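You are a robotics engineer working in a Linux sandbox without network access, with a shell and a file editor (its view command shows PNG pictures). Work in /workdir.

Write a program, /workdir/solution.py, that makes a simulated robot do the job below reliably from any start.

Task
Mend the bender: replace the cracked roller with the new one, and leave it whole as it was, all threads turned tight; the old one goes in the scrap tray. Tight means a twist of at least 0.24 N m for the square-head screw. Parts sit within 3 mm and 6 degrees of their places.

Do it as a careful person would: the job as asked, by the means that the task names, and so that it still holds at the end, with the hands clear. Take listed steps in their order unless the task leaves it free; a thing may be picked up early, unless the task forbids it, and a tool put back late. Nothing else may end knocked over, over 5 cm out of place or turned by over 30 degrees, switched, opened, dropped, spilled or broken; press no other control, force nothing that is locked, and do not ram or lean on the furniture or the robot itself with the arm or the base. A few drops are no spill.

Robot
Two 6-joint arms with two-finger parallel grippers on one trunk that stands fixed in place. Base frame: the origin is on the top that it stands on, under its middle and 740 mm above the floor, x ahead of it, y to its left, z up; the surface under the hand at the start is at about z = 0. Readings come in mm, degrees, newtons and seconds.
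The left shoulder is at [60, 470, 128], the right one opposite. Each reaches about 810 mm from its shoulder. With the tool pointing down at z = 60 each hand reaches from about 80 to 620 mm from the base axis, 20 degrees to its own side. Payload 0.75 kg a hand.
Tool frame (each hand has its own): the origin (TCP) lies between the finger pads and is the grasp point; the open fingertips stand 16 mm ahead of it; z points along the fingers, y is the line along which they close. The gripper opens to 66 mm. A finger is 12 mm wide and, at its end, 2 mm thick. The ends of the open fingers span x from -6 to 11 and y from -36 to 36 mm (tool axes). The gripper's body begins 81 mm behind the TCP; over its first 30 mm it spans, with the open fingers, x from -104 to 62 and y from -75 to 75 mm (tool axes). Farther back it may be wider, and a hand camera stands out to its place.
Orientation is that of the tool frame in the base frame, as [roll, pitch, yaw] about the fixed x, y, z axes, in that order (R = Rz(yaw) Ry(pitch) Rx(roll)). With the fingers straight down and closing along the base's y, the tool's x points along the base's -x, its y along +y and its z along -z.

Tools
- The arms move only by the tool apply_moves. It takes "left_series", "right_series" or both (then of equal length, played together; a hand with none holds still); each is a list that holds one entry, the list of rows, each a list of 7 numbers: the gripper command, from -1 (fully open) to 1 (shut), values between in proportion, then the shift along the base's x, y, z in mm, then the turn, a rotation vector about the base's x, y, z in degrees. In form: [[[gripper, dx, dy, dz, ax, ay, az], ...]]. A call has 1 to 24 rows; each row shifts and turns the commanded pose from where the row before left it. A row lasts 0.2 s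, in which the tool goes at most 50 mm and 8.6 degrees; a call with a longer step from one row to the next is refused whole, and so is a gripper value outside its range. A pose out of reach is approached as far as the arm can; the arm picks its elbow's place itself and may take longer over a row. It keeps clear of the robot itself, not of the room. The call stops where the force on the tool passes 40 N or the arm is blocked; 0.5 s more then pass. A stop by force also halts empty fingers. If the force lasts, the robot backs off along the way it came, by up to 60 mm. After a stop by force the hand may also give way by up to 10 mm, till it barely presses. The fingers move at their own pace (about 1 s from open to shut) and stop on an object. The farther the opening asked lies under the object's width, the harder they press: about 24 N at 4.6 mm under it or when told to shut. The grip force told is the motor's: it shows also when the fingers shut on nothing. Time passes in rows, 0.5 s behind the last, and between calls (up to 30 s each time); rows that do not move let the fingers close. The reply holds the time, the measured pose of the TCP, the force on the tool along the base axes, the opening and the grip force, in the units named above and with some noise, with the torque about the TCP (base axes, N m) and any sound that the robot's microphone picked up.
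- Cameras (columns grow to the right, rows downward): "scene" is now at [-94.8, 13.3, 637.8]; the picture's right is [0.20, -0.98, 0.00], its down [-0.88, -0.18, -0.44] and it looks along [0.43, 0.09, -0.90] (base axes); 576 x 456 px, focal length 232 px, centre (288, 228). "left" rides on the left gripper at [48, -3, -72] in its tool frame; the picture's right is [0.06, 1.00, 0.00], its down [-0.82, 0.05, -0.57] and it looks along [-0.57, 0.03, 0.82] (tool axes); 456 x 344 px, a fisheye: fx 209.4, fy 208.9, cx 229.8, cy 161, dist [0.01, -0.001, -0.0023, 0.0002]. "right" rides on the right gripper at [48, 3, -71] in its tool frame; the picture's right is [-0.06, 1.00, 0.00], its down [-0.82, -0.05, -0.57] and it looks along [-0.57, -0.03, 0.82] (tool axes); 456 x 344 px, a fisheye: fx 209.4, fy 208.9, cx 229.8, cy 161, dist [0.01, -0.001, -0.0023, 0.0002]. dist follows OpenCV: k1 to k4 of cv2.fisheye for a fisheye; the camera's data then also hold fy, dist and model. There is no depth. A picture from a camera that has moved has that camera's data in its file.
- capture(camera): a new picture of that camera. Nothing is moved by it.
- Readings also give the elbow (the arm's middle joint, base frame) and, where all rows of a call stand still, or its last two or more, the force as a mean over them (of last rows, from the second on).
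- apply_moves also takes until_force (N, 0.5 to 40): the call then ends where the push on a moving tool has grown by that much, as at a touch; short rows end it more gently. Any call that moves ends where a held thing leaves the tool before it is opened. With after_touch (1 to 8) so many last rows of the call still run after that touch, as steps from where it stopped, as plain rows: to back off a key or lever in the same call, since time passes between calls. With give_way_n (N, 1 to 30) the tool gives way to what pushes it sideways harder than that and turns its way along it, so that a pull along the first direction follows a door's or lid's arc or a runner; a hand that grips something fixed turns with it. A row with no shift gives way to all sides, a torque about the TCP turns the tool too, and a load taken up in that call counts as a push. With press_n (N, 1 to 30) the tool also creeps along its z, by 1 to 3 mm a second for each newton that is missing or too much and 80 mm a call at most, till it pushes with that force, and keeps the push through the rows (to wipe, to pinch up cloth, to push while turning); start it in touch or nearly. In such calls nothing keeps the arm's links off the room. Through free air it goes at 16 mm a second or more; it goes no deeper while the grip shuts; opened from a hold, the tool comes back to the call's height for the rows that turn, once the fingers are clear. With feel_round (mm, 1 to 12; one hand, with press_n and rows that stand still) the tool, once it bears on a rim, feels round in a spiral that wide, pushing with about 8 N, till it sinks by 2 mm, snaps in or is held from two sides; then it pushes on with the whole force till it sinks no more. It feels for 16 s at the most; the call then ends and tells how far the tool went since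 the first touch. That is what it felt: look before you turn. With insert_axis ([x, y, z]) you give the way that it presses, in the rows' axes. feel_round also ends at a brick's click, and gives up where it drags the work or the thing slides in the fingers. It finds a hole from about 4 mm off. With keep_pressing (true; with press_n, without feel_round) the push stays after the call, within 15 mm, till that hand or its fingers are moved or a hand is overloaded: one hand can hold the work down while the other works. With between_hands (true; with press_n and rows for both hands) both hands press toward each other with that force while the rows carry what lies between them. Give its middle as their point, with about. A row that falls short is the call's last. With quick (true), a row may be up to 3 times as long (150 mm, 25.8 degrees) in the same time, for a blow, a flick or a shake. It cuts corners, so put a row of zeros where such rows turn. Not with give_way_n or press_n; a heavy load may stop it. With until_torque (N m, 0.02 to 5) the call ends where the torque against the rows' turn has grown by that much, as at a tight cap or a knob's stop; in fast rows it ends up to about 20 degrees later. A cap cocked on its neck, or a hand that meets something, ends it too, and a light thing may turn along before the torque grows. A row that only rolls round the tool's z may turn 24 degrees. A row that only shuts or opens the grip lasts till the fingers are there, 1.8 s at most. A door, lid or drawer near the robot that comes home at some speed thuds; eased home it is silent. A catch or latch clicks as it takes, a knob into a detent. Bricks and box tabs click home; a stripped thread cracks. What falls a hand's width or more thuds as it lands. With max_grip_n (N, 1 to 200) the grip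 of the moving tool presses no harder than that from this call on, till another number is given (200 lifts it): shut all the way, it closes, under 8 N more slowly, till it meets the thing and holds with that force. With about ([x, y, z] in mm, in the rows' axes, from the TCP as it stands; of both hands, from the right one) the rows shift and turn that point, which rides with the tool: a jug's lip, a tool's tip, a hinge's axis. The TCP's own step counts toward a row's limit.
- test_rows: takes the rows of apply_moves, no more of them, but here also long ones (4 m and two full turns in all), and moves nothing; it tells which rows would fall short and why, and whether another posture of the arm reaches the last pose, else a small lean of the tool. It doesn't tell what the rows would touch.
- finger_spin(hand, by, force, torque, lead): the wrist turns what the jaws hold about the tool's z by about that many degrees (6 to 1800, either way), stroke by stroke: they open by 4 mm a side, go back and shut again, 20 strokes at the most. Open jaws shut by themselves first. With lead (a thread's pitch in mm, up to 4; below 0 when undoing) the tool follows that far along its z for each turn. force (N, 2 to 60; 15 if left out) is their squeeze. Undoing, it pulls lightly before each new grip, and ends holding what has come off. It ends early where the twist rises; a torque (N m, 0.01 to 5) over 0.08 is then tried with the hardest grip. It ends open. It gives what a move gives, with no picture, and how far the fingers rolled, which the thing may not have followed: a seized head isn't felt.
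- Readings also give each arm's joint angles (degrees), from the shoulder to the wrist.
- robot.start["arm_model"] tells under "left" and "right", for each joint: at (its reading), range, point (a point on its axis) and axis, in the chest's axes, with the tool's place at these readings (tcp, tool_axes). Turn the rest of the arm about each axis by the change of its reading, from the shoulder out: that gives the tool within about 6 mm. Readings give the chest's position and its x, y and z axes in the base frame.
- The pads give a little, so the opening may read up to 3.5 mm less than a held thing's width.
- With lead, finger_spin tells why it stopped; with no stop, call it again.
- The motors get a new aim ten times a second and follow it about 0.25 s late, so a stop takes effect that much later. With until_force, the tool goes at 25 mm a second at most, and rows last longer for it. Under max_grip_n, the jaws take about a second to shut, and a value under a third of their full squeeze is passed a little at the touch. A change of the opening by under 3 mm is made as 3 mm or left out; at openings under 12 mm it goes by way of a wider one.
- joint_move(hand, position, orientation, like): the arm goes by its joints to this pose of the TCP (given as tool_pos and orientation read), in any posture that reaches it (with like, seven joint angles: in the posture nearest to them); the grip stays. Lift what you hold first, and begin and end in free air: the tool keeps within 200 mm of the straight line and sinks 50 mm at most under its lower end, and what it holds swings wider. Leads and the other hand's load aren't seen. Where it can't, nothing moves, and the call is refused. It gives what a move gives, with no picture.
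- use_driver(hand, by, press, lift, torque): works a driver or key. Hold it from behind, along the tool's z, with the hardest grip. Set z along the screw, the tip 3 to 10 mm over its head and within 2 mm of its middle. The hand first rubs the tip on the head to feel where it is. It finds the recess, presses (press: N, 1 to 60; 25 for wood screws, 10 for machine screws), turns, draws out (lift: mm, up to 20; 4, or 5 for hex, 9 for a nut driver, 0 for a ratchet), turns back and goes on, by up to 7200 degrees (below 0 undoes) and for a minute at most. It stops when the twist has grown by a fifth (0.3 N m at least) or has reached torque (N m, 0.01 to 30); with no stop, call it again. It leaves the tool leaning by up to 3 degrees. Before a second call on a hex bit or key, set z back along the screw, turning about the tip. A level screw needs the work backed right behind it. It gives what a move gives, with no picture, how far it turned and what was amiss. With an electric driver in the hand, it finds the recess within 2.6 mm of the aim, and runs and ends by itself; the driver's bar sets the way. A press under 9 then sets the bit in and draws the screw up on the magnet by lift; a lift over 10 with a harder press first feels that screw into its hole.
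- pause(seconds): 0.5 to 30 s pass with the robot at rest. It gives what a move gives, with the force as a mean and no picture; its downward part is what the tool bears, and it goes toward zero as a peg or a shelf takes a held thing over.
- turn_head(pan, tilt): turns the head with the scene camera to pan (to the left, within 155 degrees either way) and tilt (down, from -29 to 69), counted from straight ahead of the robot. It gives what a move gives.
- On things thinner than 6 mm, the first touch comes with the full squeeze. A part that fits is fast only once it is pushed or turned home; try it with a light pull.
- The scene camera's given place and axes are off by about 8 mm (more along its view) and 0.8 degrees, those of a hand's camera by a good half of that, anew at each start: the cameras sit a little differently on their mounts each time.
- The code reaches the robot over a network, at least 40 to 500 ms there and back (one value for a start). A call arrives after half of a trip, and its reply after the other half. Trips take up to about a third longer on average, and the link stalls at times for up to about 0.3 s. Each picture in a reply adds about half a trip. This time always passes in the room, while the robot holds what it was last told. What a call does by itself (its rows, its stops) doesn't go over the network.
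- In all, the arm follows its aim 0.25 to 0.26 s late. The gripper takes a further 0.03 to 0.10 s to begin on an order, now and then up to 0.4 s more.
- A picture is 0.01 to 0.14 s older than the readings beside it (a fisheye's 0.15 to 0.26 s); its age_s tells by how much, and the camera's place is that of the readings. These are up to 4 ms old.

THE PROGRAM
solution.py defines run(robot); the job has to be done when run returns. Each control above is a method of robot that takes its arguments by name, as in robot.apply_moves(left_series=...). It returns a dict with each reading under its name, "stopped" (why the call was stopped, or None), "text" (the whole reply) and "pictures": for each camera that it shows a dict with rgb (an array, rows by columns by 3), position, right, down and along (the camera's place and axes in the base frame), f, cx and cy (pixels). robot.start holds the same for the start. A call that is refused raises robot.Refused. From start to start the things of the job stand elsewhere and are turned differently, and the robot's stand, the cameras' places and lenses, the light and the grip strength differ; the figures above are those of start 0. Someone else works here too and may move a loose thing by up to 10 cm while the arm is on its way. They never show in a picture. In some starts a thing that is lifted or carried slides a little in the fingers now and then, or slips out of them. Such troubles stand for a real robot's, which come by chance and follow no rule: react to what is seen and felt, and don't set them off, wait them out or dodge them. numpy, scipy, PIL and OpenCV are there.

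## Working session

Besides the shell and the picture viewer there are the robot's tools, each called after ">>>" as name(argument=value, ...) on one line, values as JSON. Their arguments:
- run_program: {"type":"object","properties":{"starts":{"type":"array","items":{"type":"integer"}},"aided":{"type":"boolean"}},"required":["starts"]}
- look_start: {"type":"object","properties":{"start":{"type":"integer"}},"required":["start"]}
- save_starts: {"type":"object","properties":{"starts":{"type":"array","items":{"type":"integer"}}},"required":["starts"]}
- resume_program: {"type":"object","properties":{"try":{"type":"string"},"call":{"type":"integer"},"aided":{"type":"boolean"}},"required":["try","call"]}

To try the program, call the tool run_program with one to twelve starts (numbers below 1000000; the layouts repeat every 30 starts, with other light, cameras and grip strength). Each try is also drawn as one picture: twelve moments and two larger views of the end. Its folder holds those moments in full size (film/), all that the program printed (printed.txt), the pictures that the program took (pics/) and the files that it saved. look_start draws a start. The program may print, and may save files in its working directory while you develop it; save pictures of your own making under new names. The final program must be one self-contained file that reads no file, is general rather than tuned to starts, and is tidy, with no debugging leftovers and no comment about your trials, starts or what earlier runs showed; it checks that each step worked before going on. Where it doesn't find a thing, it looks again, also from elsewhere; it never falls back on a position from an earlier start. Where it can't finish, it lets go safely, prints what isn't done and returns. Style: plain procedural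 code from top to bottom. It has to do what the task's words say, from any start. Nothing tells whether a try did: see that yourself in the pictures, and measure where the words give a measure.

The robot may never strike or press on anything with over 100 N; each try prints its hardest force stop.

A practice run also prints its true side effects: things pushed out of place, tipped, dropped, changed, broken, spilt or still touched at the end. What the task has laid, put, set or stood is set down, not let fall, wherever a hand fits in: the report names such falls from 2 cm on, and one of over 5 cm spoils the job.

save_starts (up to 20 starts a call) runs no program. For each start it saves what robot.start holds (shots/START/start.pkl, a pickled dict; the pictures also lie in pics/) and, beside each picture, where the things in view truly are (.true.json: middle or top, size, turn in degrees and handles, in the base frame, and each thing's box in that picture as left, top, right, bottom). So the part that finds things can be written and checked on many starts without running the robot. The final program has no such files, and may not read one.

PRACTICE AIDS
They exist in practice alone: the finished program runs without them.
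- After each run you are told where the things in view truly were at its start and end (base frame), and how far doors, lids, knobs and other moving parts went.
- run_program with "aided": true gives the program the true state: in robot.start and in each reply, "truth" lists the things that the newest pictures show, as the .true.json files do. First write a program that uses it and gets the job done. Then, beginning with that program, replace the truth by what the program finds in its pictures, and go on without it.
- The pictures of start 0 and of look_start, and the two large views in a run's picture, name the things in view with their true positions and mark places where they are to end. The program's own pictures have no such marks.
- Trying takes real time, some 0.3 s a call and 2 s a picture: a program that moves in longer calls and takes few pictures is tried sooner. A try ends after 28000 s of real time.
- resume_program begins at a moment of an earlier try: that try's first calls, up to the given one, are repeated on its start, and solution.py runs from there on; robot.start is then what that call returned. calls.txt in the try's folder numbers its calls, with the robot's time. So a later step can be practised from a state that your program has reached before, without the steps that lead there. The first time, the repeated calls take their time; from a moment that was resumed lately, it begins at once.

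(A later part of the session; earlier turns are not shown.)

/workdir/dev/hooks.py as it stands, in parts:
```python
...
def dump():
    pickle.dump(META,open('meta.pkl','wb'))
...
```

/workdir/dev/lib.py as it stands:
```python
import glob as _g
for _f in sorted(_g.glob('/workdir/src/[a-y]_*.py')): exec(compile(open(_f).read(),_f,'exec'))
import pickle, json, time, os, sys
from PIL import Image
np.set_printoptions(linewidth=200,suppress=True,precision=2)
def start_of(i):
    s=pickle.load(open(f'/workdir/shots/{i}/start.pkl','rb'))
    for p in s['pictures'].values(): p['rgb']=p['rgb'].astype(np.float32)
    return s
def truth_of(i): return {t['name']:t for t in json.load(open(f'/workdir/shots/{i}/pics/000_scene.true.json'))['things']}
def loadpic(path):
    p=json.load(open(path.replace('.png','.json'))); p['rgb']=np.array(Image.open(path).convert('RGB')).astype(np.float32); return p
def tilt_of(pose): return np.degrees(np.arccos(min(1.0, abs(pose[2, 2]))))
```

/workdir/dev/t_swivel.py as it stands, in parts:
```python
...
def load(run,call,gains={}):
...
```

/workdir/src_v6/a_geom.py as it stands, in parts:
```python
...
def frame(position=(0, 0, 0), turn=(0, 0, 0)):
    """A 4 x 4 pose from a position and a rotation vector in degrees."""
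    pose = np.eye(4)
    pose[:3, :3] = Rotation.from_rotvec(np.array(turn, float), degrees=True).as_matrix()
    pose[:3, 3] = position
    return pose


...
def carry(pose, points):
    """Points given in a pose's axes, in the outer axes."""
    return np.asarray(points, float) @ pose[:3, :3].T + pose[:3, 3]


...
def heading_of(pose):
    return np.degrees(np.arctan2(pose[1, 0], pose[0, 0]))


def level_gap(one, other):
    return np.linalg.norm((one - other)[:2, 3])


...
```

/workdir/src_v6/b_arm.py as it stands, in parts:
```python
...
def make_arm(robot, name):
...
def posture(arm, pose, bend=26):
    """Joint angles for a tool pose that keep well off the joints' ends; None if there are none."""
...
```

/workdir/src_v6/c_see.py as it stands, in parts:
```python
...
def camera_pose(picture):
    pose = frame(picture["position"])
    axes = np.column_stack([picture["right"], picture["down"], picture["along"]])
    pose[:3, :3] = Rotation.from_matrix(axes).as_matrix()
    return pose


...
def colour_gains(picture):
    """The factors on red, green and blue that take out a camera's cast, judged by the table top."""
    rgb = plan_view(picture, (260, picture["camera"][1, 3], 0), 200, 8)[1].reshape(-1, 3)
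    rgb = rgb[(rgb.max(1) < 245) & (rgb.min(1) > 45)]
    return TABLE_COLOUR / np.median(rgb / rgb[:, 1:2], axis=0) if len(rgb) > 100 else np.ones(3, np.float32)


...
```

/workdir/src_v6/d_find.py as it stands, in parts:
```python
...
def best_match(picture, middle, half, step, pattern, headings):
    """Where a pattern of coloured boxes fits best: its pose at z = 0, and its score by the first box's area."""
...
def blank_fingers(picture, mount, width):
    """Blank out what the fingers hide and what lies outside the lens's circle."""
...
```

View /tmp/a.png

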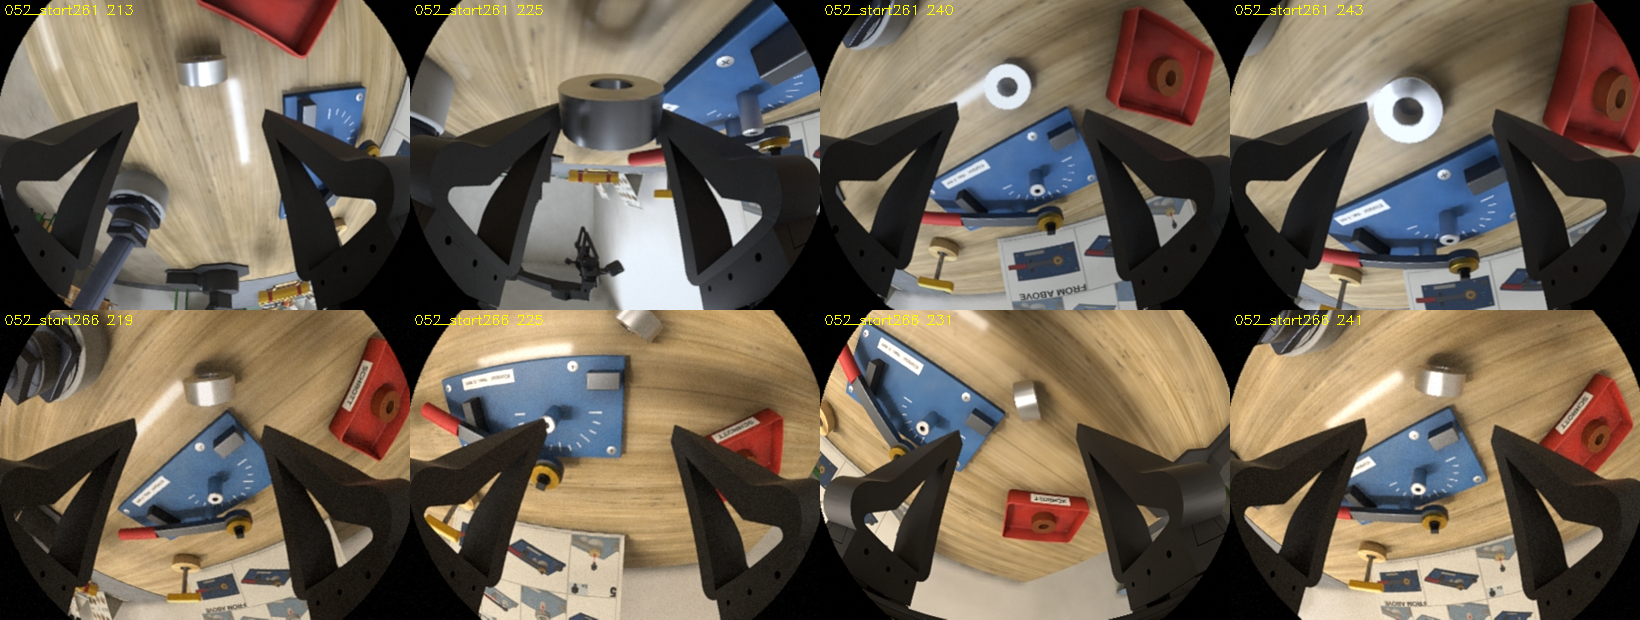

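```bash
cd /workdir; cat > dev/t_rim.py <<'E'
exec(open('/workdir/dev/t_swivel.py').read().split("for run,call,rel")[0])
import glob
D=[]
for d in sorted(glob.glob('/workdir/runs/05[2-9]_*'))+['/workdir/runs/051_start258']:
    if not os.path.exists(d+'/meta.pkl'): continue
    M=pickle.load(open(d+'/meta.pkl','rb')); G={}; n=0
    for m in M:
        def pic(m):
            p=dict(m['pic']); p['rgb']=p['rgb'].astype(np.float32); p['camera']=camera_pose(p); return p
        if m['name'] not in G: G[m['name']]=colour_gains(pic(m))
        if 'see_lying_roller' not in m['stack']: continue
        for age,nm in (('new','new roller'),('old','cracked roller')):
            t=m['truth'].get(nm)
            if t and 80<t['tilt']<100 and level_gap(m['tool'],frame(t['centre']))<40 and n<6:
                g=G[m['name']]; p=pic(m); p['rgb']=np.minimum(p['rgb']*g,255*g.min())
                p['rgb']=blank_fingers(p,np.linalg.inv(m['tool'])@m['camera'],m['width']); p['camera']=m['camera']
                L=M[0]['truth'].get('cracked roller') or [x for x in M if 'cracked roller' in x['truth']][0]['truth']['cracked roller']
                c=np.array(t['centre'])-np.array(L['centre'])*[1,1,0]+m['bench'][:3,3]
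                D.append((os.path.basename(d),m['call'],age,p,c,m['tool'])); n+=1
pickle.dump(D,open('/tmp/rim.pkl','wb')); print(len(D))
E
python3 dev/t_rim.py; cat > /tmp/e.py <<'E'
exec(open('/workdir/dev/lib.py').read())
D=pickle.load(open('/tmp/rim.pkl','rb'))
for run,call,age,p,c,tool in D:
    o=[]
    for h in ((25,30) if age=='old' else (40,46)):
        pattern=[(TINTS[age], (-11, 11, -23, 23), 1.6), (TINTS[age], (-23, 23, -35, 35), -0.6)]
        pose,sc=best_match(p,c+(5,-6,h-25),52,1,pattern,range(0,180,5))
        e=carry(np.linalg.inv(pose),c*(1,1,0))
        o.append(f'h{h} {sc:.2f} hd {heading_of(pose):4.0f} e {e[0]:5.1f} {e[1]:5.1f}')
    print(run[4:],call,age,int(tool[2,3]),' | '.join(o))
E
python3 /tmp/e.py; python3 - <<'E'
import pickle,numpy as np
s=pickle.load(open('/workdir/shots/0/start.pkl','rb')); print(s['arm_model']['left']['range'])
E
grep "^223 \|^226 " runs/052_start261/calls.txt
```

```text
28
start261 213 new 138 h40 0.63 hd   85 e  -0.5   4.5 | h46 0.62 hd   85 e  -1.5   5.5
start261 217 new 82 h40 0.67 hd   80 e   0.0   4.0 | h46 0.65 hd   80 e  -2.0   5.0
start262 210 new 136 h40 0.58 hd  175 e  -2.5   6.5 | h46 0.54 hd  175 e  -0.5   6.5
start262 215 new 148 h40 0.61 hd  175 e  -1.5   7.5 | h46 0.58 hd  175 e  -0.5   7.5
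start262 218 new 78 h40 0.59 hd  175 e  -5.5   7.5 | h46 0.54 hd  175 e  -2.5   8.5
start263 213 new 137 h40 0.63 hd  130 e  -9.2   7.0 | h46 0.60 hd  130 e  -7.2   8.0
start263 218 new 146 h40 0.67 hd  130 e  -8.2   8.0 | h46 0.64 hd  130 e  -7.2   9.0
start263 222 new 77 h40 0.61 hd  130 e -11.2   8.0 | h46 0.57 hd  130 e  -8.2   9.0
start264 210 new 137 h40 0.72 hd   75 e  -0.5  -3.6 | h46 0.69 hd   75 e  -1.5  -5.6
start264 215 new 152 h40 0.56 hd   75 e   0.5   3.4 | h46 0.57 hd   20 e  -0.6   6.3
start264 219 new 77 h40 0.58 hd   75 e   3.5   2.4 | h46 0.56 hd   75 e   0.5   3.4
start265 206 new 135 h40 0.69 hd  120 e   0.7  -0.7 | h46 0.64 hd  120 e  -0.3  -2.7
start265 211 new 147 h40 0.50 hd  170 e  -5.0 -53.0 | h46 0.49 hd  170 e  -6.0 -52.0
start265 256 new 137 h40 0.68 hd  120 e   0.7   0.3 | h46 0.65 hd  120 e   0.7  -2.7
start265 262 new 148 h40 0.76 hd  115 e  -3.4   2.0 | h46 0.73 hd  115 e  -1.4   2.0
start265 266 new 81 h40 0.75 hd  115 e  -5.4   1.0 | h46 0.70 hd  115 e  -2.4  -0.0
start266 219 new 137 h40 0.56 hd  145 e   1.5   5.0 | h46 0.58 hd    0 e -57.0  12.0
start266 231 new 161 h40 0.71 hd  145 e   1.5   1.0 | h46 0.69 hd  145 e   1.5  -0.0
start266 236 new 142 h40 0.62 hd  150 e   0.3  -6.7 | h46 0.62 hd  150 e  -1.7  -6.7
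start266 241 new 145 h40 0.65 hd  145 e  -0.5   1.0 | h46 0.63 hd  145 e  -1.5   2.0
start266 244 new 75 h40 0.56 hd   40 e -25.0  59.8 | h46 0.59 hd   55 e -12.0  59.5
start266 292 new 134 h40 0.61 hd    0 e -57.0  16.0 | h46 0.60 hd  145 e  -1.5  -8.0
start258 141 old 135 h25 0.90 hd  110 e   2.3  -2.4 | h30 0.91 hd  110 e   2.3  -1.4
start258 153 old 134 h25 0.73 hd  110 e   3.3  -1.4 | h30 0.75 hd  110 e   1.3  -1.4
start258 167 old 136 h25 0.86 hd  110 e  -0.7  -2.4 | h30 0.88 hd  110 e  -0.7  -0.4
start258 180 old 137 h25 0.90 hd  110 e   2.3  -2.4 | h30 0.91 hd  110 e   2.3  -0.4
start258 193 old 133 h25 0.73 hd  110 e   4.3  -1.4 | h30 0.75 hd  110 e   2.3  -1.4
start258 207 old 135 h25 0.85 hd  110 e  -1.7  -2.4 | h30 0.88 hd  110 e  -0.7  -0.4
[[-175.0, 175.0], [-104.0, 70.0], [0.0, 0.0], [2.0, 178.0], [-175.0, 175.0], [-105.0, 126.0], [-175.0, 175.0]]
223 342.5 s apply_moves
226 345.2 s apply_moves
```

```bash
cd /workdir; cat > /tmp/e.py <<'E'
exec(open('/workdir/dev/lib.py').read())
s=start_of(0); R=SimpleNamespace(start=s)
arms={n:make_arm(R,n) for n in ('left','right')}
for run,calls in (('052_start261',(217,225)),('052_start264',(219,228)),('052_start262',(227,)),('052_start265',(266,275))):
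    M=pickle.load(open(f'/workdir/runs/{run}/meta.pkl','rb'))
    for m in M:
        if m['call'] in calls: print(run,m['call'],m['name'],m['tool'][:3,3],posture(arms[m['name']],m['tool'],0))
E
python3 /tmp/e.py; grep -h "TEXT.*reach" runs/0[345]*/log.txt | cut -c1-200 | tail -12; grep -l "TEXT.*reach" runs/0[345]*/log.txt
```

```text
052_start261 217 left [152.19 177.02  82.25] [ 72.65  -2.39 122.02  -0.18  60.62 -32.34]
052_start261 225 left [185.53  59.9   61.11] [ 72.96   4.6  131.48   8.81   0.6  -12.16]
052_start264 219 left [319.66 196.96  77.63] [ 46.48   9.82 107.19  -0.09  63.18 -58.86]
052_start264 228 left [189.1   25.58  53.08] [ 73.57  10.78 125.46 -32.59  -1.07  31.3 ]
052_start262 227 right [370.54  -5.43  51.63] [ 46.22  29.51  94.06  57.08  35.53 -85.57]
052_start265 266 left [204.85 -14.18  81.94] [  73.41   32.59   70.34   -0.12   76.73 -166.5 ]
052_start265 275 left [189.76   4.79  58.53] [ 74.3   12.88 120.76  12.35   1.63 -12.7 ]
#223 342s TEXT left hand out of reach, approached as far as the arm can: row 11 (row 11: the arm can't take that pose from this posture; short by 16.0 mm and 4.0 degrees)
#226 345s TEXT left hand out of reach, approached as far as the arm can: row 4 (row 4: the arm can't take that pose from this posture; short by 3.0 mm and 1.0 degrees)
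#232 374s TEXT left hand out of reach, approached as far as the arm can: row 5 (row 5: the arm can't take that pose from this posture; short by 4.0 mm and 1.0 degrees)
#277 468s TEXT left hand out of reach, approached as far as the arm can: row 4 (row 4: the arm can't take that pose from this posture; short by 4.0 mm and 0.0 degrees)
runs/052_start261/log.txt
runs/052_start264/log.txt
runs/052_start265/log.txt
```

```bash
cd /workdir; wc -l src/*.py; diff -r src src_v6 | head -400
```

```text
   74 src/a_geom.py
  227 src/b_arm.py
  231 src/c_see.py
  158 src/d_find.py
   89 src/e_room.py
  156 src/f_look.py
  630 src/g_job.py
 1565 total
diff -r src/f_look.py src_v6/f_look.py
42,49d41
< def spot_new_steel(picture, before):
<     """The place where steel has turned up since an earlier picture; None if there is none."""
<     (grid, now), (_, then) = (plan_view(view, (220, 0, 40), 420, 3) for view in (picture, before))
<     gain = cv2.blur(tints(now)["steel"] - tints(then)["steel"], (11, 11))
<     note('gain', gain.max(), grid.reshape(-1, 3)[gain.argmax()])
<     return frame(grid.reshape(-1, 3)[gain.argmax()] * (1, 1, 0)) if gain.max() > 0.25 else None
< 
< 
86,88c78
<     if name == "new" and shop.backdrop:         # on its rim it shows no ring
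<         pose = spot_new_steel(next(table_views(shop, False)), shop.backdrop)
<     if needed and pose is None:
---
>     if needed:
90c80
<     return pose
---
>     return None
125,133d114
< 
< 
< def see_roller_on_rim(picture, age, near):
<     """The roller's pose, if it stands on its rim near this place on the table or the plate; else None."""
<     pattern = [(TINTS[age], (-11, 11, -23, 23), 1.6), (TINTS[age], (-23, 23, -35, 35), -0.6)]
<     pose, score = best_match(picture, carry(near, 33 * UP), 70, 1, pattern, range(0, 180, 5))
<     pose = lifted(pose, near[2, 3] + 25) @ frame((-11, 0, 0), (0, 90, 0))
<     note_part(age, pose, score, heading_of(pose @ frame(turn=(0, -90, 0))))
<     return pose if score > 0.55 else None
diff -r src/g_job.py src_v6/g_job.py
380,392d379
< def middle_of(roller):
<     return carry(roller, 11 * UP)
< 
< 
< def on_rim(roller):
<     return roller[2, 2] < 0.5
< 
< 
< def clears_faces(grip, roller):
<     """Whether jaws in this pose would shut across the roller's round side."""
<     return abs(grip[:3, 1] @ roller[:3, 2]) < 0.2
< 
< 
394,396c381,382
<     middle = middle_of(pose) + (-2 if on_rim(pose) else 2) * UP
<     grips = [pointing_down(middle, heading) @ frame(turn=(0, lean, 0)) @ frame((-2, 0, -10)) for heading in range(0, 360, 15)]
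<     return [grip for grip in grips if clears_faces(grip, pose)]
---
>     middle = carry(pose, 11 * UP) + 2 * UP
>     return [pointing_down(middle, heading) @ frame(turn=(0, lean, 0)) @ frame((-2, 0, -10)) for heading in range(0, 360, 15)]
416,420c402,403
<     picture, near = without_disc(look(shop, arm), shop.lever), frame(middle_of(shop.rollers[age]) * (1, 1, 0))
<     pose = see_roller(picture, age, near, 125, (0, 6, 12, 22, 34, 46), 2)
<     if pose is None:
<         x, y, _ = carry(np.linalg.inv(shop.bench), near[:3, 3])
<         pose = see_roller_on_rim(picture, age, lifted(near, PLATE_TOP * (PLATE[0] < x < PLATE[1] and PLATE[2] < y < PLATE[3])))
---
>     near = frame(shop.rollers[age][:3, 3] * (1, 1, 0))
>     pose = see_roller(without_disc(look(shop, arm), shop.lever), age, near, 125, (0, 6, 12, 22, 34, 46), 2)
425c408
<     return level_gap(frame(middle_of(pose)), near)
---
>     return level_gap(pose, near)
440,441c423,424
<             strayed = see_lying_roller(shop, arm, age) > slack or not clears_faces(grip, shop.rollers[age])
<             grip = moved(grip, middle_of(shop.rollers[age]) - middle_of(before))
---
>             strayed = see_lying_roller(shop, arm, age) > slack
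>             grip = moved(grip, carry(shop.rollers[age], 11 * UP) - carry(before, 11 * UP))
466,469c449
<     if on_rim(shop.rollers[age]):       # it is to be set down leaning by 45 degrees, from where it settles on its face
<         arm.held = frame(middle_of(arm.held), (0, -135, 0)) @ frame((0, 0, -25))
<     else:
<         see_held_roller(shop, arm, age, 0.5)
---
>     see_held_roller(shop, arm, age, 0.5)
576d555
<     shop.backdrop = shop.backdrop or next(table_views(shop, False))
582c561
<     if end is None or on_rim(shop.rollers["new"]):
---
>     if end is None:
621c600
<                            gains={}, blind=[], giver=None, backdrop=None, scene_error=np.zeros(3), undone=0.0, loose={"new"})
---
>                            gains={}, blind=[], giver=None, scene_error=np.zeros(3), undone=0.0, loose={"new"})
```

```bash
cd /workdir; cat src/a_geom.py src/b_arm.py; cat dev/drive.py
```

```text
"""Mend the bench bar bender: change its cracked roller for the new one."""
from contextlib import suppress
from types import SimpleNamespace

import cv2
import numpy as np
from scipy.ndimage import gaussian_filter1d, map_coordinates, maximum_filter1d
from scipy.spatial.transform import Rotation

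UP = np.array([0.0, 0.0, 1.0])


class Trouble(Exception):
    """A step did not go as it should."""


# ---------------------------------------------------------------- geometry

def frame(position=(0, 0, 0), turn=(0, 0, 0)):
    """A 4 x 4 pose from a position and a rotation vector in degrees."""
    pose = np.eye(4)
    pose[:3, :3] = Rotation.from_rotvec(np.array(turn, float), degrees=True).as_matrix()
    pose[:3, 3] = position
    return pose


def turn_between(start, end):
    """The rotation vector (degrees, outer axes) that takes one pose's axes to the other's."""
    return Rotation.from_matrix(end[:3, :3] @ start[:3, :3].T).as_rotvec(degrees=True)


def moved(pose, shift=(0, 0, 0), turn=(0, 0, 0)):
    """The pose shifted, and turned about its own origin, in the outer axes."""
    result = frame(pose[:3, 3] + shift, turn)
    result[:3, :3] = result[:3, :3] @ pose[:3, :3]
    return result


def lifted(pose, height):
    return moved(pose, height * UP)


def carry(pose, points):
    """Points given in a pose's axes, in the outer axes."""
    return np.asarray(points, float) @ pose[:3, :3].T + pose[:3, 3]


def pointing_down(position, heading):
    """A tool pose with the fingers down; the hand camera is on the side of the heading."""
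    return frame(position, (0, 0, heading)) @ frame(turn=(180, 0, 0))


def heading_of(pose):
    return np.degrees(np.arctan2(pose[1, 0], pose[0, 0]))


def level_gap(one, other):
    return np.linalg.norm((one - other)[:2, 3])


def wrap(angle, period=360.0):
    return (angle + period / 2) % period - period / 2


def unit(vectors):
    return vectors / (np.linalg.norm(vectors, axis=-1, keepdims=True) + 1e-12)


def outward(angles):
    """Level unit vectors at these angles (degrees)."""
    angles = np.radians(angles)
    return np.stack([np.cos(angles), np.sin(angles), np.zeros_like(angles)], -1)


# ---------------------------------------------------------------- arms

JOINTS = [0, 1, 3, 4, 5, 6]
PLAY = np.array([0.15, 1.05, 0.3, 0.15, 0.2, 0.2])      # degrees that friction holds each joint back
DROOP = np.array([0, 0.15, 0.04, 0, 0, 0])              # a joint's sag per mm that one degree lowers the tool
RUN_UP = np.array([0.7, 1.0, 1.0, 1.0, 1.0, 1.0])       # degrees over which a joint's friction is taken up
OPENING = 66.0
TIP = 16.0                                              # fingertips ahead of the TCP
CRUISE = 155.0                                          # height at which the empty hand clears everything


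def make_arm(robot, name):
    start = robot.start
    model = start["arm_model"][name]
    chest = np.array(start["chest position"])
    home = frame(chest + model["tcp"])
    home[:3, :3] = Rotation.from_matrix(np.array(model["tool_axes"]).T).as_matrix()
    arm = SimpleNamespace(
        robot=robot, name=name, home=home, at=np.array(model["at"])[JOINTS],
        points=np.array(model["point"])[JOINTS] + chest, axes=unit(np.array(model["axis"])[JOINTS]),
        limits=np.array(model["range"])[JOINTS], grip=-1.0,
        offset=np.zeros(6),     # true joint angles less the read ones
        sag=np.zeros(6),        # what the read joint angles have beyond the foreseen ones
        sense=np.zeros(6),      # the way that each joint last ran, from -1 to 1
        taught=False,           # whether the offsets have been measured
        in_step=False,          # whether the commanded pose is known exactly
        load=0.0,               # the weight in the jaws
        held=None)              # the pose of the thing in the jaws, in the tool's axes
    take_readings(arm, start)
    arm.command = arm.read
    arm.mount = np.linalg.inv(arm.read) @ camera_pose(start["pictures"][name])
    return arm


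def forward(arm, joints):
    """The tool pose at these joint angles, and its Jacobian (mm and degrees per degree)."""
    pose, axes, points = np.eye(4), [], []
    turns = Rotation.from_rotvec(arm.axes * (joints - arm.at)[:, None], degrees=True).as_matrix()
    for turn, axis, point in zip(turns, arm.axes, arm.points):
        axes.append(pose[:3, :3] @ axis)
        points.append(carry(pose, point))
        link = np.eye(4)
        link[:3, :3], link[:3, 3] = turn, point - turn @ point
        pose = pose @ link
    pose = pose @ arm.home
    return pose, np.vstack([np.radians(np.cross(axes, pose[:3, 3] - points)).T, np.transpose(axes)])


def inverse(arm, pose, guess):
    """The joint angles for a tool pose, nearest to the guess; None if it is out of reach."""
    joints = np.array(guess, float)
    for _ in range(40):
        now, jacobian = forward(arm, joints)
        miss = np.r_[pose[:3, 3] - now[:3, 3], turn_between(now, pose)]
        if np.abs(miss).max() < 1e-3:
            return joints
        step = np.linalg.solve(jacobian.T @ jacobian + 1e-5 * np.eye(6), jacobian.T @ miss)
        joints += step * min(1.0, 20.0 / np.abs(step).max())
    return None


def posture(arm, pose, bend=26):
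    """Joint angles for a tool pose that keep well off the joints' ends; None if there are none."""
    joints = inverse(arm, pose, (60, 25, 80, 0, 75, 0))
    if joints is None:
        return None
    joints[5] = wrap(joints[5])
    room = np.minimum(joints - arm.limits[:, 0], arm.limits[:, 1] - joints)
    return joints if (room > (8, 6, bend, 90, 8, 3)).all() else None


def take_readings(arm, reply):
    arm.read = frame(reply[arm.name + "_tool_pos"])
    arm.read[:3, :3] = Rotation.from_euler("xyz", reply[arm.name + "_orientation"], degrees=True).as_matrix()
    rounded = np.array(reply[arm.name + "_joint angles"])[JOINTS]
    exact = inverse(arm, arm.read, rounded)
    arm.joints = rounded if exact is None else exact
    arm.width = reply[arm.name + "_gripper_width"]
    arm.force = np.array(reply.get(arm.name + "_mean force", reply[arm.name + "_ft_force"]))
    arm.torque = np.array(reply[arm.name + "_ft_torque"])
    return reply


def tool_pose(arm):
    """Where the tool truly is, as far as the camera has taught the joints' offsets."""
    return forward(arm, arm.joints + arm.offset)[0]


def steps_between(start, end, stride):
    """Poses along the straight way, each a row apart."""
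    shift, turn = end[:3, 3] - start[:3, 3], turn_between(start, end)
    count = int(max(1, np.ceil(np.linalg.norm(shift) / stride), np.ceil(np.linalg.norm(turn) / 8.0)))
    return [moved(start, shift * k / count, turn * k / count) for k in range(1, count + 1)]


def play(arm, poses, then_grip=None, **options):
    """Take the commanded pose through these poses; returns why it was stopped, or None."""
    steps = [(arm.grip, pose) for pose in poses] + ([] if then_grip is None else [(then_grip, poses[-1])])
    for first in range(0, len(steps), 24):
        rows = []
        for arm.grip, pose in steps[first:first + 24]:
            rows.append(np.r_[arm.grip, pose[:3, 3] - arm.command[:3, 3], turn_between(arm.command, pose)].tolist())
            arm.command = pose
        stopped = take_readings(arm, arm.robot.apply_moves(**{arm.name + "_series": [rows]}, **options))["stopped"]
        astray = np.linalg.norm((arm.read - arm.command)[:3, 3]) > 70 or np.linalg.norm(turn_between(arm.read, arm.command)) > 12
        if stopped or astray:
            arm.command, arm.sense, arm.in_step = arm.read, np.zeros(6), False
            if not stopped:
                get_in_step(arm)
            return stopped or "it fell short"
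    return None


def rest(arm, seconds=0.5):
    take_readings(arm, arm.robot.pause(seconds=seconds))


def get_in_step(arm):
    """Tell the arm its commanded pose outright, so that later rows count from a known one."""
    angles = Rotation.from_matrix(arm.command[:3, :3]).as_euler("xyz", degrees=True)
    take_readings(arm, arm.robot.joint_move(hand=arm.name, position=arm.command[:3, 3].tolist(), orientation=angles.tolist(),
                                            like=np.insert(arm.joints, 2, 0.0).tolist()))
    arm.in_step = True


def follow(arm, way, **options):
    """Take the arm through these true joint angles, leading each joint by its sag and its friction."""
    poses, last = [arm.command], arm.joints + arm.offset
    for joints in way:
        arm.sense = np.clip(arm.sense + (joints - last) / 0.3, -1, 1)
        lead = DROOP * (1 + arm.load / 12) * forward(arm, joints)[1][2] + PLAY * arm.sense - arm.sag
        poses += steps_between(poses[-1], forward(arm, joints - arm.offset + lead)[0], 48.0)
        last = joints
    return play(arm, poses[1:], **options)


def way_through(arm, poses):
    """The true joint angles along a row of tool poses."""
    way = [arm.joints + arm.offset]
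    for pose in poses:
        way.append(inverse(arm, pose, way[-1]))
        if way[-1] is None:
            raise Trouble(f"the {arm.name} hand does not reach {pose[:3, 3].round()}")
    return way[1:]


def go(arm, pose, stride=20.0, **options):
    """Move the tool in a straight line."""
    return follow(arm, way_through(arm, steps_between(tool_pose(arm), pose, stride)), **options)


def set_jaws(arm, width):
    """Ease the joints where they stand, then open or shut the jaws."""
    arm.sense = np.zeros(6)
    return follow(arm, [arm.joints + arm.offset], then_grip=float(np.clip(1 - 2 * width / OPENING, -1, 1)))


def roll(arm, angle, rise=0.0, pace=20.0, **options):
    """Turn the tool about its own axis, anticlockwise as seen from behind, and draw it back by rise."""
    count = int(np.ceil(abs(angle) / pace))
    return play(arm, [arm.command @ frame((0, 0, -rise * k / count), (0, 0, -angle * k / count))
                      for k in range(1, count + 1)], **options)


def settle(arm, pose, gain=0.5):
    """Come to a pose from just above it, with every joint's friction taken up the way down."""
    joints = way_through(arm, steps_between(tool_pose(arm), pose, 60.0))[-1]
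    sense = np.where(np.linalg.solve(forward(arm, joints)[1], [0, 0, -1, 0, 0, 0]) < -0.005, -1, 1)
    run_up = [joints - sense * RUN_UP * part for part in (1, 1, 0.66, 0.33, 0, 0)]
    approach = way_through(arm, steps_between(tool_pose(arm), forward(arm, run_up[0])[0], 20.0))
    stopped = follow(arm, approach + run_up)
    if not stopped:
        arm.sag = np.clip(arm.sag + gain * (arm.joints + arm.offset - joints), -0.8, 0.8)
    note_settle(arm, arm.joints + arm.offset - joints, sense, pose)
    return stopped


def settle_within(arm, pose, tolerance, tries=6):
    """Settle again and again till the tool stands that near to the pose, seen from above."""
    for _ in range(tries):
        settle(arm, pose)
        if level_gap(tool_pose(arm), pose) < tolerance:
            return True
    return False


def sweep(arm, start, end, places):
    """Poses at these places that turn from the start's axes to the end's, the way the wrist can."""
    first, last = inverse(arm, start, arm.joints + arm.offset), posture(arm, end, 10)
    if first is None or last is None:
        raise Trouble(f"the {arm.name} hand does not reach {end[:3, 3].round()}")
    poses = np.array([forward(arm, first + (last - first) * part)[0] for part in np.linspace(0, 1, len(places))])
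    poses[:, :3, 3] = places
    return poses


def within_reach(arm, pose):
    """The pose, drawn toward the shoulder as far as the arm needs."""
    inward = unit((arm.points[1] - pose[:3, 3]) * (1, 1, 0))
    for back in range(0, 160, 5):
        if posture(arm, moved(pose, back * inward)) is not None:
            return moved(pose, back * inward)
    return pose


def overhead(arm, pose):
    """A pose above all the things on the table, as nearly over this one as the arm reaches."""
    return within_reach(arm, lifted(pose, max(0.0, CRUISE - pose[2, 3])))


def travel(arm, pose):
    """Take the empty hand to a pose: up, across and down."""
    start, end = overhead(arm, tool_pose(arm)), overhead(arm, pose)
    stopped = go(arm, start, 25.0) if tool_pose(arm)[2, 3] < CRUISE - 10 else None
    if not arm.in_step:
        get_in_step(arm)
    turn = np.abs(sweep_turn(arm, start, end))
    count = 2 + int(max(level_gap(start, end) / 35, turn / 7.5))
    across = list(sweep(arm, start, end, np.linspace(start[:3, 3], end[:3, 3], count)))
    if stopped or follow(arm, way_through(arm, across[1:] + steps_between(end, pose, 20.0))):
        raise Trouble(f"the {arm.name} hand met something on its way")


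def sweep_turn(arm, start, end):
    """By how many degrees the hand's heading changes in a sweep."""
    headings = [heading_of(pose) for pose in sweep(arm, start, end, np.zeros((5, 3)))]
    return wrap(np.diff(headings)).sum()
exec(open('/workdir/dev/lib.py').read())
exec(open('/workdir/dev/hooks.py').read())
import traceback
def note_look(shop,arm,count,before):
    META[-1].update(camera=tool_pose(arm)@arm.mount,tool=tool_pose(arm),n=count,bench=shop.bench,width=arm.width)
    jump=((np.linalg.inv(shop.bench)@tool_pose(arm))-before)[:3,3]
    if count and (count<60 or np.abs(jump).max()>3): note('look n',count,'jump',jump)
    BENCH[0]=shop.bench
BENCH=[None]; TB=[None]; SL=open('settle.txt','a')
def note_settle(arm,e,sense,pose): print(f'#{CALLS[0]}',arm.name,'e',e.round(2),'sense',sense,'sag',arm.sag.round(2),'xyz',(tool_pose(arm)-pose)[:3,3].round(1),'h',round(heading_of(pose)),'z',round(pose[2,3]),arm.load,file=SL,flush=True)
def note_part(name,pose,score,share):
    t=TRUTH.get({'old':'cracked roller','new':'new roller','disc':'cover disc','lever':'bending lever'}[name]); e=''
    if t:
        if TB[0] is None: TB[0]=frame(np.array(TRUTH['bending lever']['centre'])*[1,1,0]+[0,95,0])
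        P=TB[0]@np.linalg.inv(BENCH[0])@pose
        if name=='lever':
            T=frame(t['centre'],(0,0,t['yaw']+90))@frame((0,95.25,-32)); T[2,3]=TRUTH['cover disc']['centre'][2]-50.5
            e=f"err {(carry(P,(0,0,32))-T[:3,3]-(0,0,32)).round(1)} yaw {wrap(heading_of(P)-heading_of(T)):.1f} tilt {tilt_of(P):.1f}/{t['tilt']}"
        else: e=f"err {(carry(P,(0,0,50.5 if name=='disc' else 11))-t['centre']).round(1)} tilt {tilt_of(P):.1f}/{t['tilt']}"
        if name=='disc': s=TRUTH['square-head screw']; e+=f" screw {np.array(s['centre'])-t['centre']} {s['tilt']}"
    note(' see',name,(np.linalg.inv(BENCH[0])@pose)[:3,3],f'{score:.2f} {share:.2f}',e)
def note_trouble(e): note('TROUBLE',e,[f'{f.name}:{f.lineno}' for f in traceback.extract_tb(e.__traceback__)][1:])
def drive(robot,resume=None,first=0,until=99,hook=None):
    robot=Spy(robot)
    for t in robot.start.get('truth',[]) or []: TRUTH[t['name']]=t
    try:
        if resume: shop=revive(robot,f'/workdir/runs/{resume}/snap_{first}.pkl'); TB[0]=shop.TB
        else: shop = SimpleNamespace(robot=robot, arms=[make_arm(robot, "left"), make_arm(robot, "right")], head=None, gains={}, blind=[], giver=None, backdrop=None, scene_error=np.zeros(3), undone=0.0, loose={"new"})
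        if TB[0] is None and 'bending lever' in TRUTH: TB[0]=frame(np.array(TRUTH['bending lever']['centre'])*[1,1,0]+[0,95,0])
        shop.TB=TB[0]
        if hook: hook(shop)
        for k,(what,step,n) in enumerate(STEPS):
            if k<first or k>=until: continue
            snapshot(shop,k)
            if not keep_trying(shop,step,n): print('NOT DONE',what); note('NOT DONE',what); break
        for arm in shop.arms:
            with suppress(Trouble,robot.Refused): park(arm)
        note('END')
    finally: dump()
def breakaway(shop):
    arm = use(shop, nearest_arm(shop, shop.bench))
    middle = np.mean(stroke_ends(shop, arm))
    heading = middle + wrap(shop.flats - middle, 90)
    travel(arm, screw_grip(shop, heading - 12, 105))
    for _ in range(4):
        roll(arm, 3); note('free',arm)
    come_down_on_screw(shop, arm, screw_grip(shop, heading, TIGHT_GRIP + 0.5, 1.5), 0.8)
    set_jaws(arm, 0)
    for _ in range(20):
        roll(arm, 2); rest(arm); take_picture(shop.robot,arm.name); note('back',arm,TRUTH['square-head screw'])
    let_go(arm,40); return True
def mz(arm,n=4):
    t=[arm.torque[2]]
    for _ in range(n):
        r=arm.robot.pause(seconds=0.5); take_readings(arm,r); t.append(arm.torque[2])
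    return np.array(t),r
def curve(shop):
    arm = use(shop, nearest_arm(shop, shop.bench))
    heading = np.mean(stroke_ends(shop, arm)); heading=90*round(heading/90)
    look_from(shop,arm, screw_grip(shop, heading, 125))
    for d in (-4,-4,4,4):
        roll(arm, d); t,r=mz(arm); note('free',d,t*100,round(t.mean(),3))
    come_down_on_screw(shop, arm, screw_grip(shop, heading, TIGHT_GRIP + 0.5, 1.5), 0.8)
    set_jaws(arm, 0)
    for d in [-4]*6+[4]*10+[-4]*10:
        roll(arm, d); h=heading_of(tool_pose(arm)); w=arm.width; t,r=mz(arm,7); take_picture(shop.robot,'scene'); note(d,t*100,f'h {h:.1f} {heading_of(tool_pose(arm)):.1f} w {w} {arm.width}',TRUTH['square-head screw']['yaw'])
    let_go(arm,40); return True
def inject(robot,p=0.012,most=4,only=None):
    """fault injection for practice: open the jaws for a moment at random carrying rows"""
    global play
    rng=np.random.default_rng(int(abs(robot.start['pictures']['scene']['rgb'].astype(float).sum()))); plain=play; n=[0]
    def faulty(arm,poses,then_grip=None,**o):
        if arm.held is not None and arm.grip>0.9 and not o and then_grip is None and n[0]<most and arm.width>15 and (only is None or (arm.load>4)==(only=='lever')):
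            hit=np.flatnonzero(rng.random(len(poses))<p)
            if len(hit):
                k=hit[0]+1; n[0]+=1
                s=plain(arm,poses[:k])
                if s: return s
                note('DROP',(np.linalg.inv(BENCH[0])@held_pose(arm))[:3,3],'lever' if arm.load>4 else 'roller',[x.function for x in inspect.stack()[3:6]])
                plain(arm,[arm.command],then_grip=1-2*min(66,arm.width+9)/66); plain(arm,[arm.command],then_grip=1.0)
                return plain(arm,poses[k:]) if poses[k:] else None
        return plain(arm,poses,then_grip,**o)
    play=faulty
def misalign(mm):
    """fault injection: the first line-up over the post is off along the tool's x"""
    global lower_over_post
    plain=lower_over_post; n=[0]
    def faulty(shop,arm,seat):
        n[0]+=1
        if n[0]==1:
            note('MISALIGN',mm); shift=mm*tool_pose(arm)[:3,0]*(1,1,0)
            global STAR
            return plain(shop,arm,moved(seat,shift))
        return plain(shop,arm,seat)
    lower_over_post=faulty
def stand_up(robot,age,where=None):
    """fault injection: the first time, stand the roller on its rim at a random place"""
    rng=np.random.default_rng(int(abs(robot.start['pictures']['scene']['rgb'].astype(float).sum())))
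    k=3 if age=='old' else 4; what,step,n=STEPS[k]; done=[]
    def faulty(shop):
        global roller_grips
        if done: return step(shop)
        done.append(1)
        if age=='new': shop.backdrop=next(table_views(shop,False))
        plain=roller_grips
        roller_grips=lambda pose,lean=0: plain(pose,32)
        try: arm,grip=go_over_roller(shop,age,lambda: shop.rollers[age])
        finally: roller_grips=plain
        take_roller(shop,arm,age,grip)
        note('lean x up',tool_pose(arm)[2,0])
        mid=middle_of(arm.held); u=arm.held[:3,2]; a=np.degrees(np.arctan2(u[0],u[2]))
        keep=arm.held; things=obstacles(shop,without=[age])
        fake=frame(mid,(0,a+(82 if tool_pose(arm)[2,0]>0 else -82),0))@frame((0,0,-27))
        for _ in range(400):
            on=(where or rng.choice(['table','plate']))=='plate'
            place=shop.bench@frame((rng.uniform(-45,45),rng.uniform(-90,60),12)) if on else frame((rng.uniform(90,420),rng.uniform(-300,300),0))
            ts=[t for t in things if t[3]>12] if on else things
            if elbow_room(carry(place,ROLLER_POINTS),ts)<4: continue
            poses=[place@frame(turn=(0,0,rng.uniform(0,360)))@np.linalg.inv(fake) for _ in range(3)]
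            c=best_pose(shop,[arm],poses,things)
            if c: break
        note('STAND',place[:3,3],on)
        arm.held=fake
        global see_held_roller
        sh=see_held_roller; see_held_roller=lambda *a: False
        try:
            carry_roller(shop,arm,age,c[1]); place=upright(arm,place)
            put(arm,lifted(place,8)); put(arm,lifted(place,-4),3.0); let_go(arm,66,60)
        finally: see_held_roller=sh
        raise Trouble('injected')
    STEPS[k]=(what,faulty,n)
```

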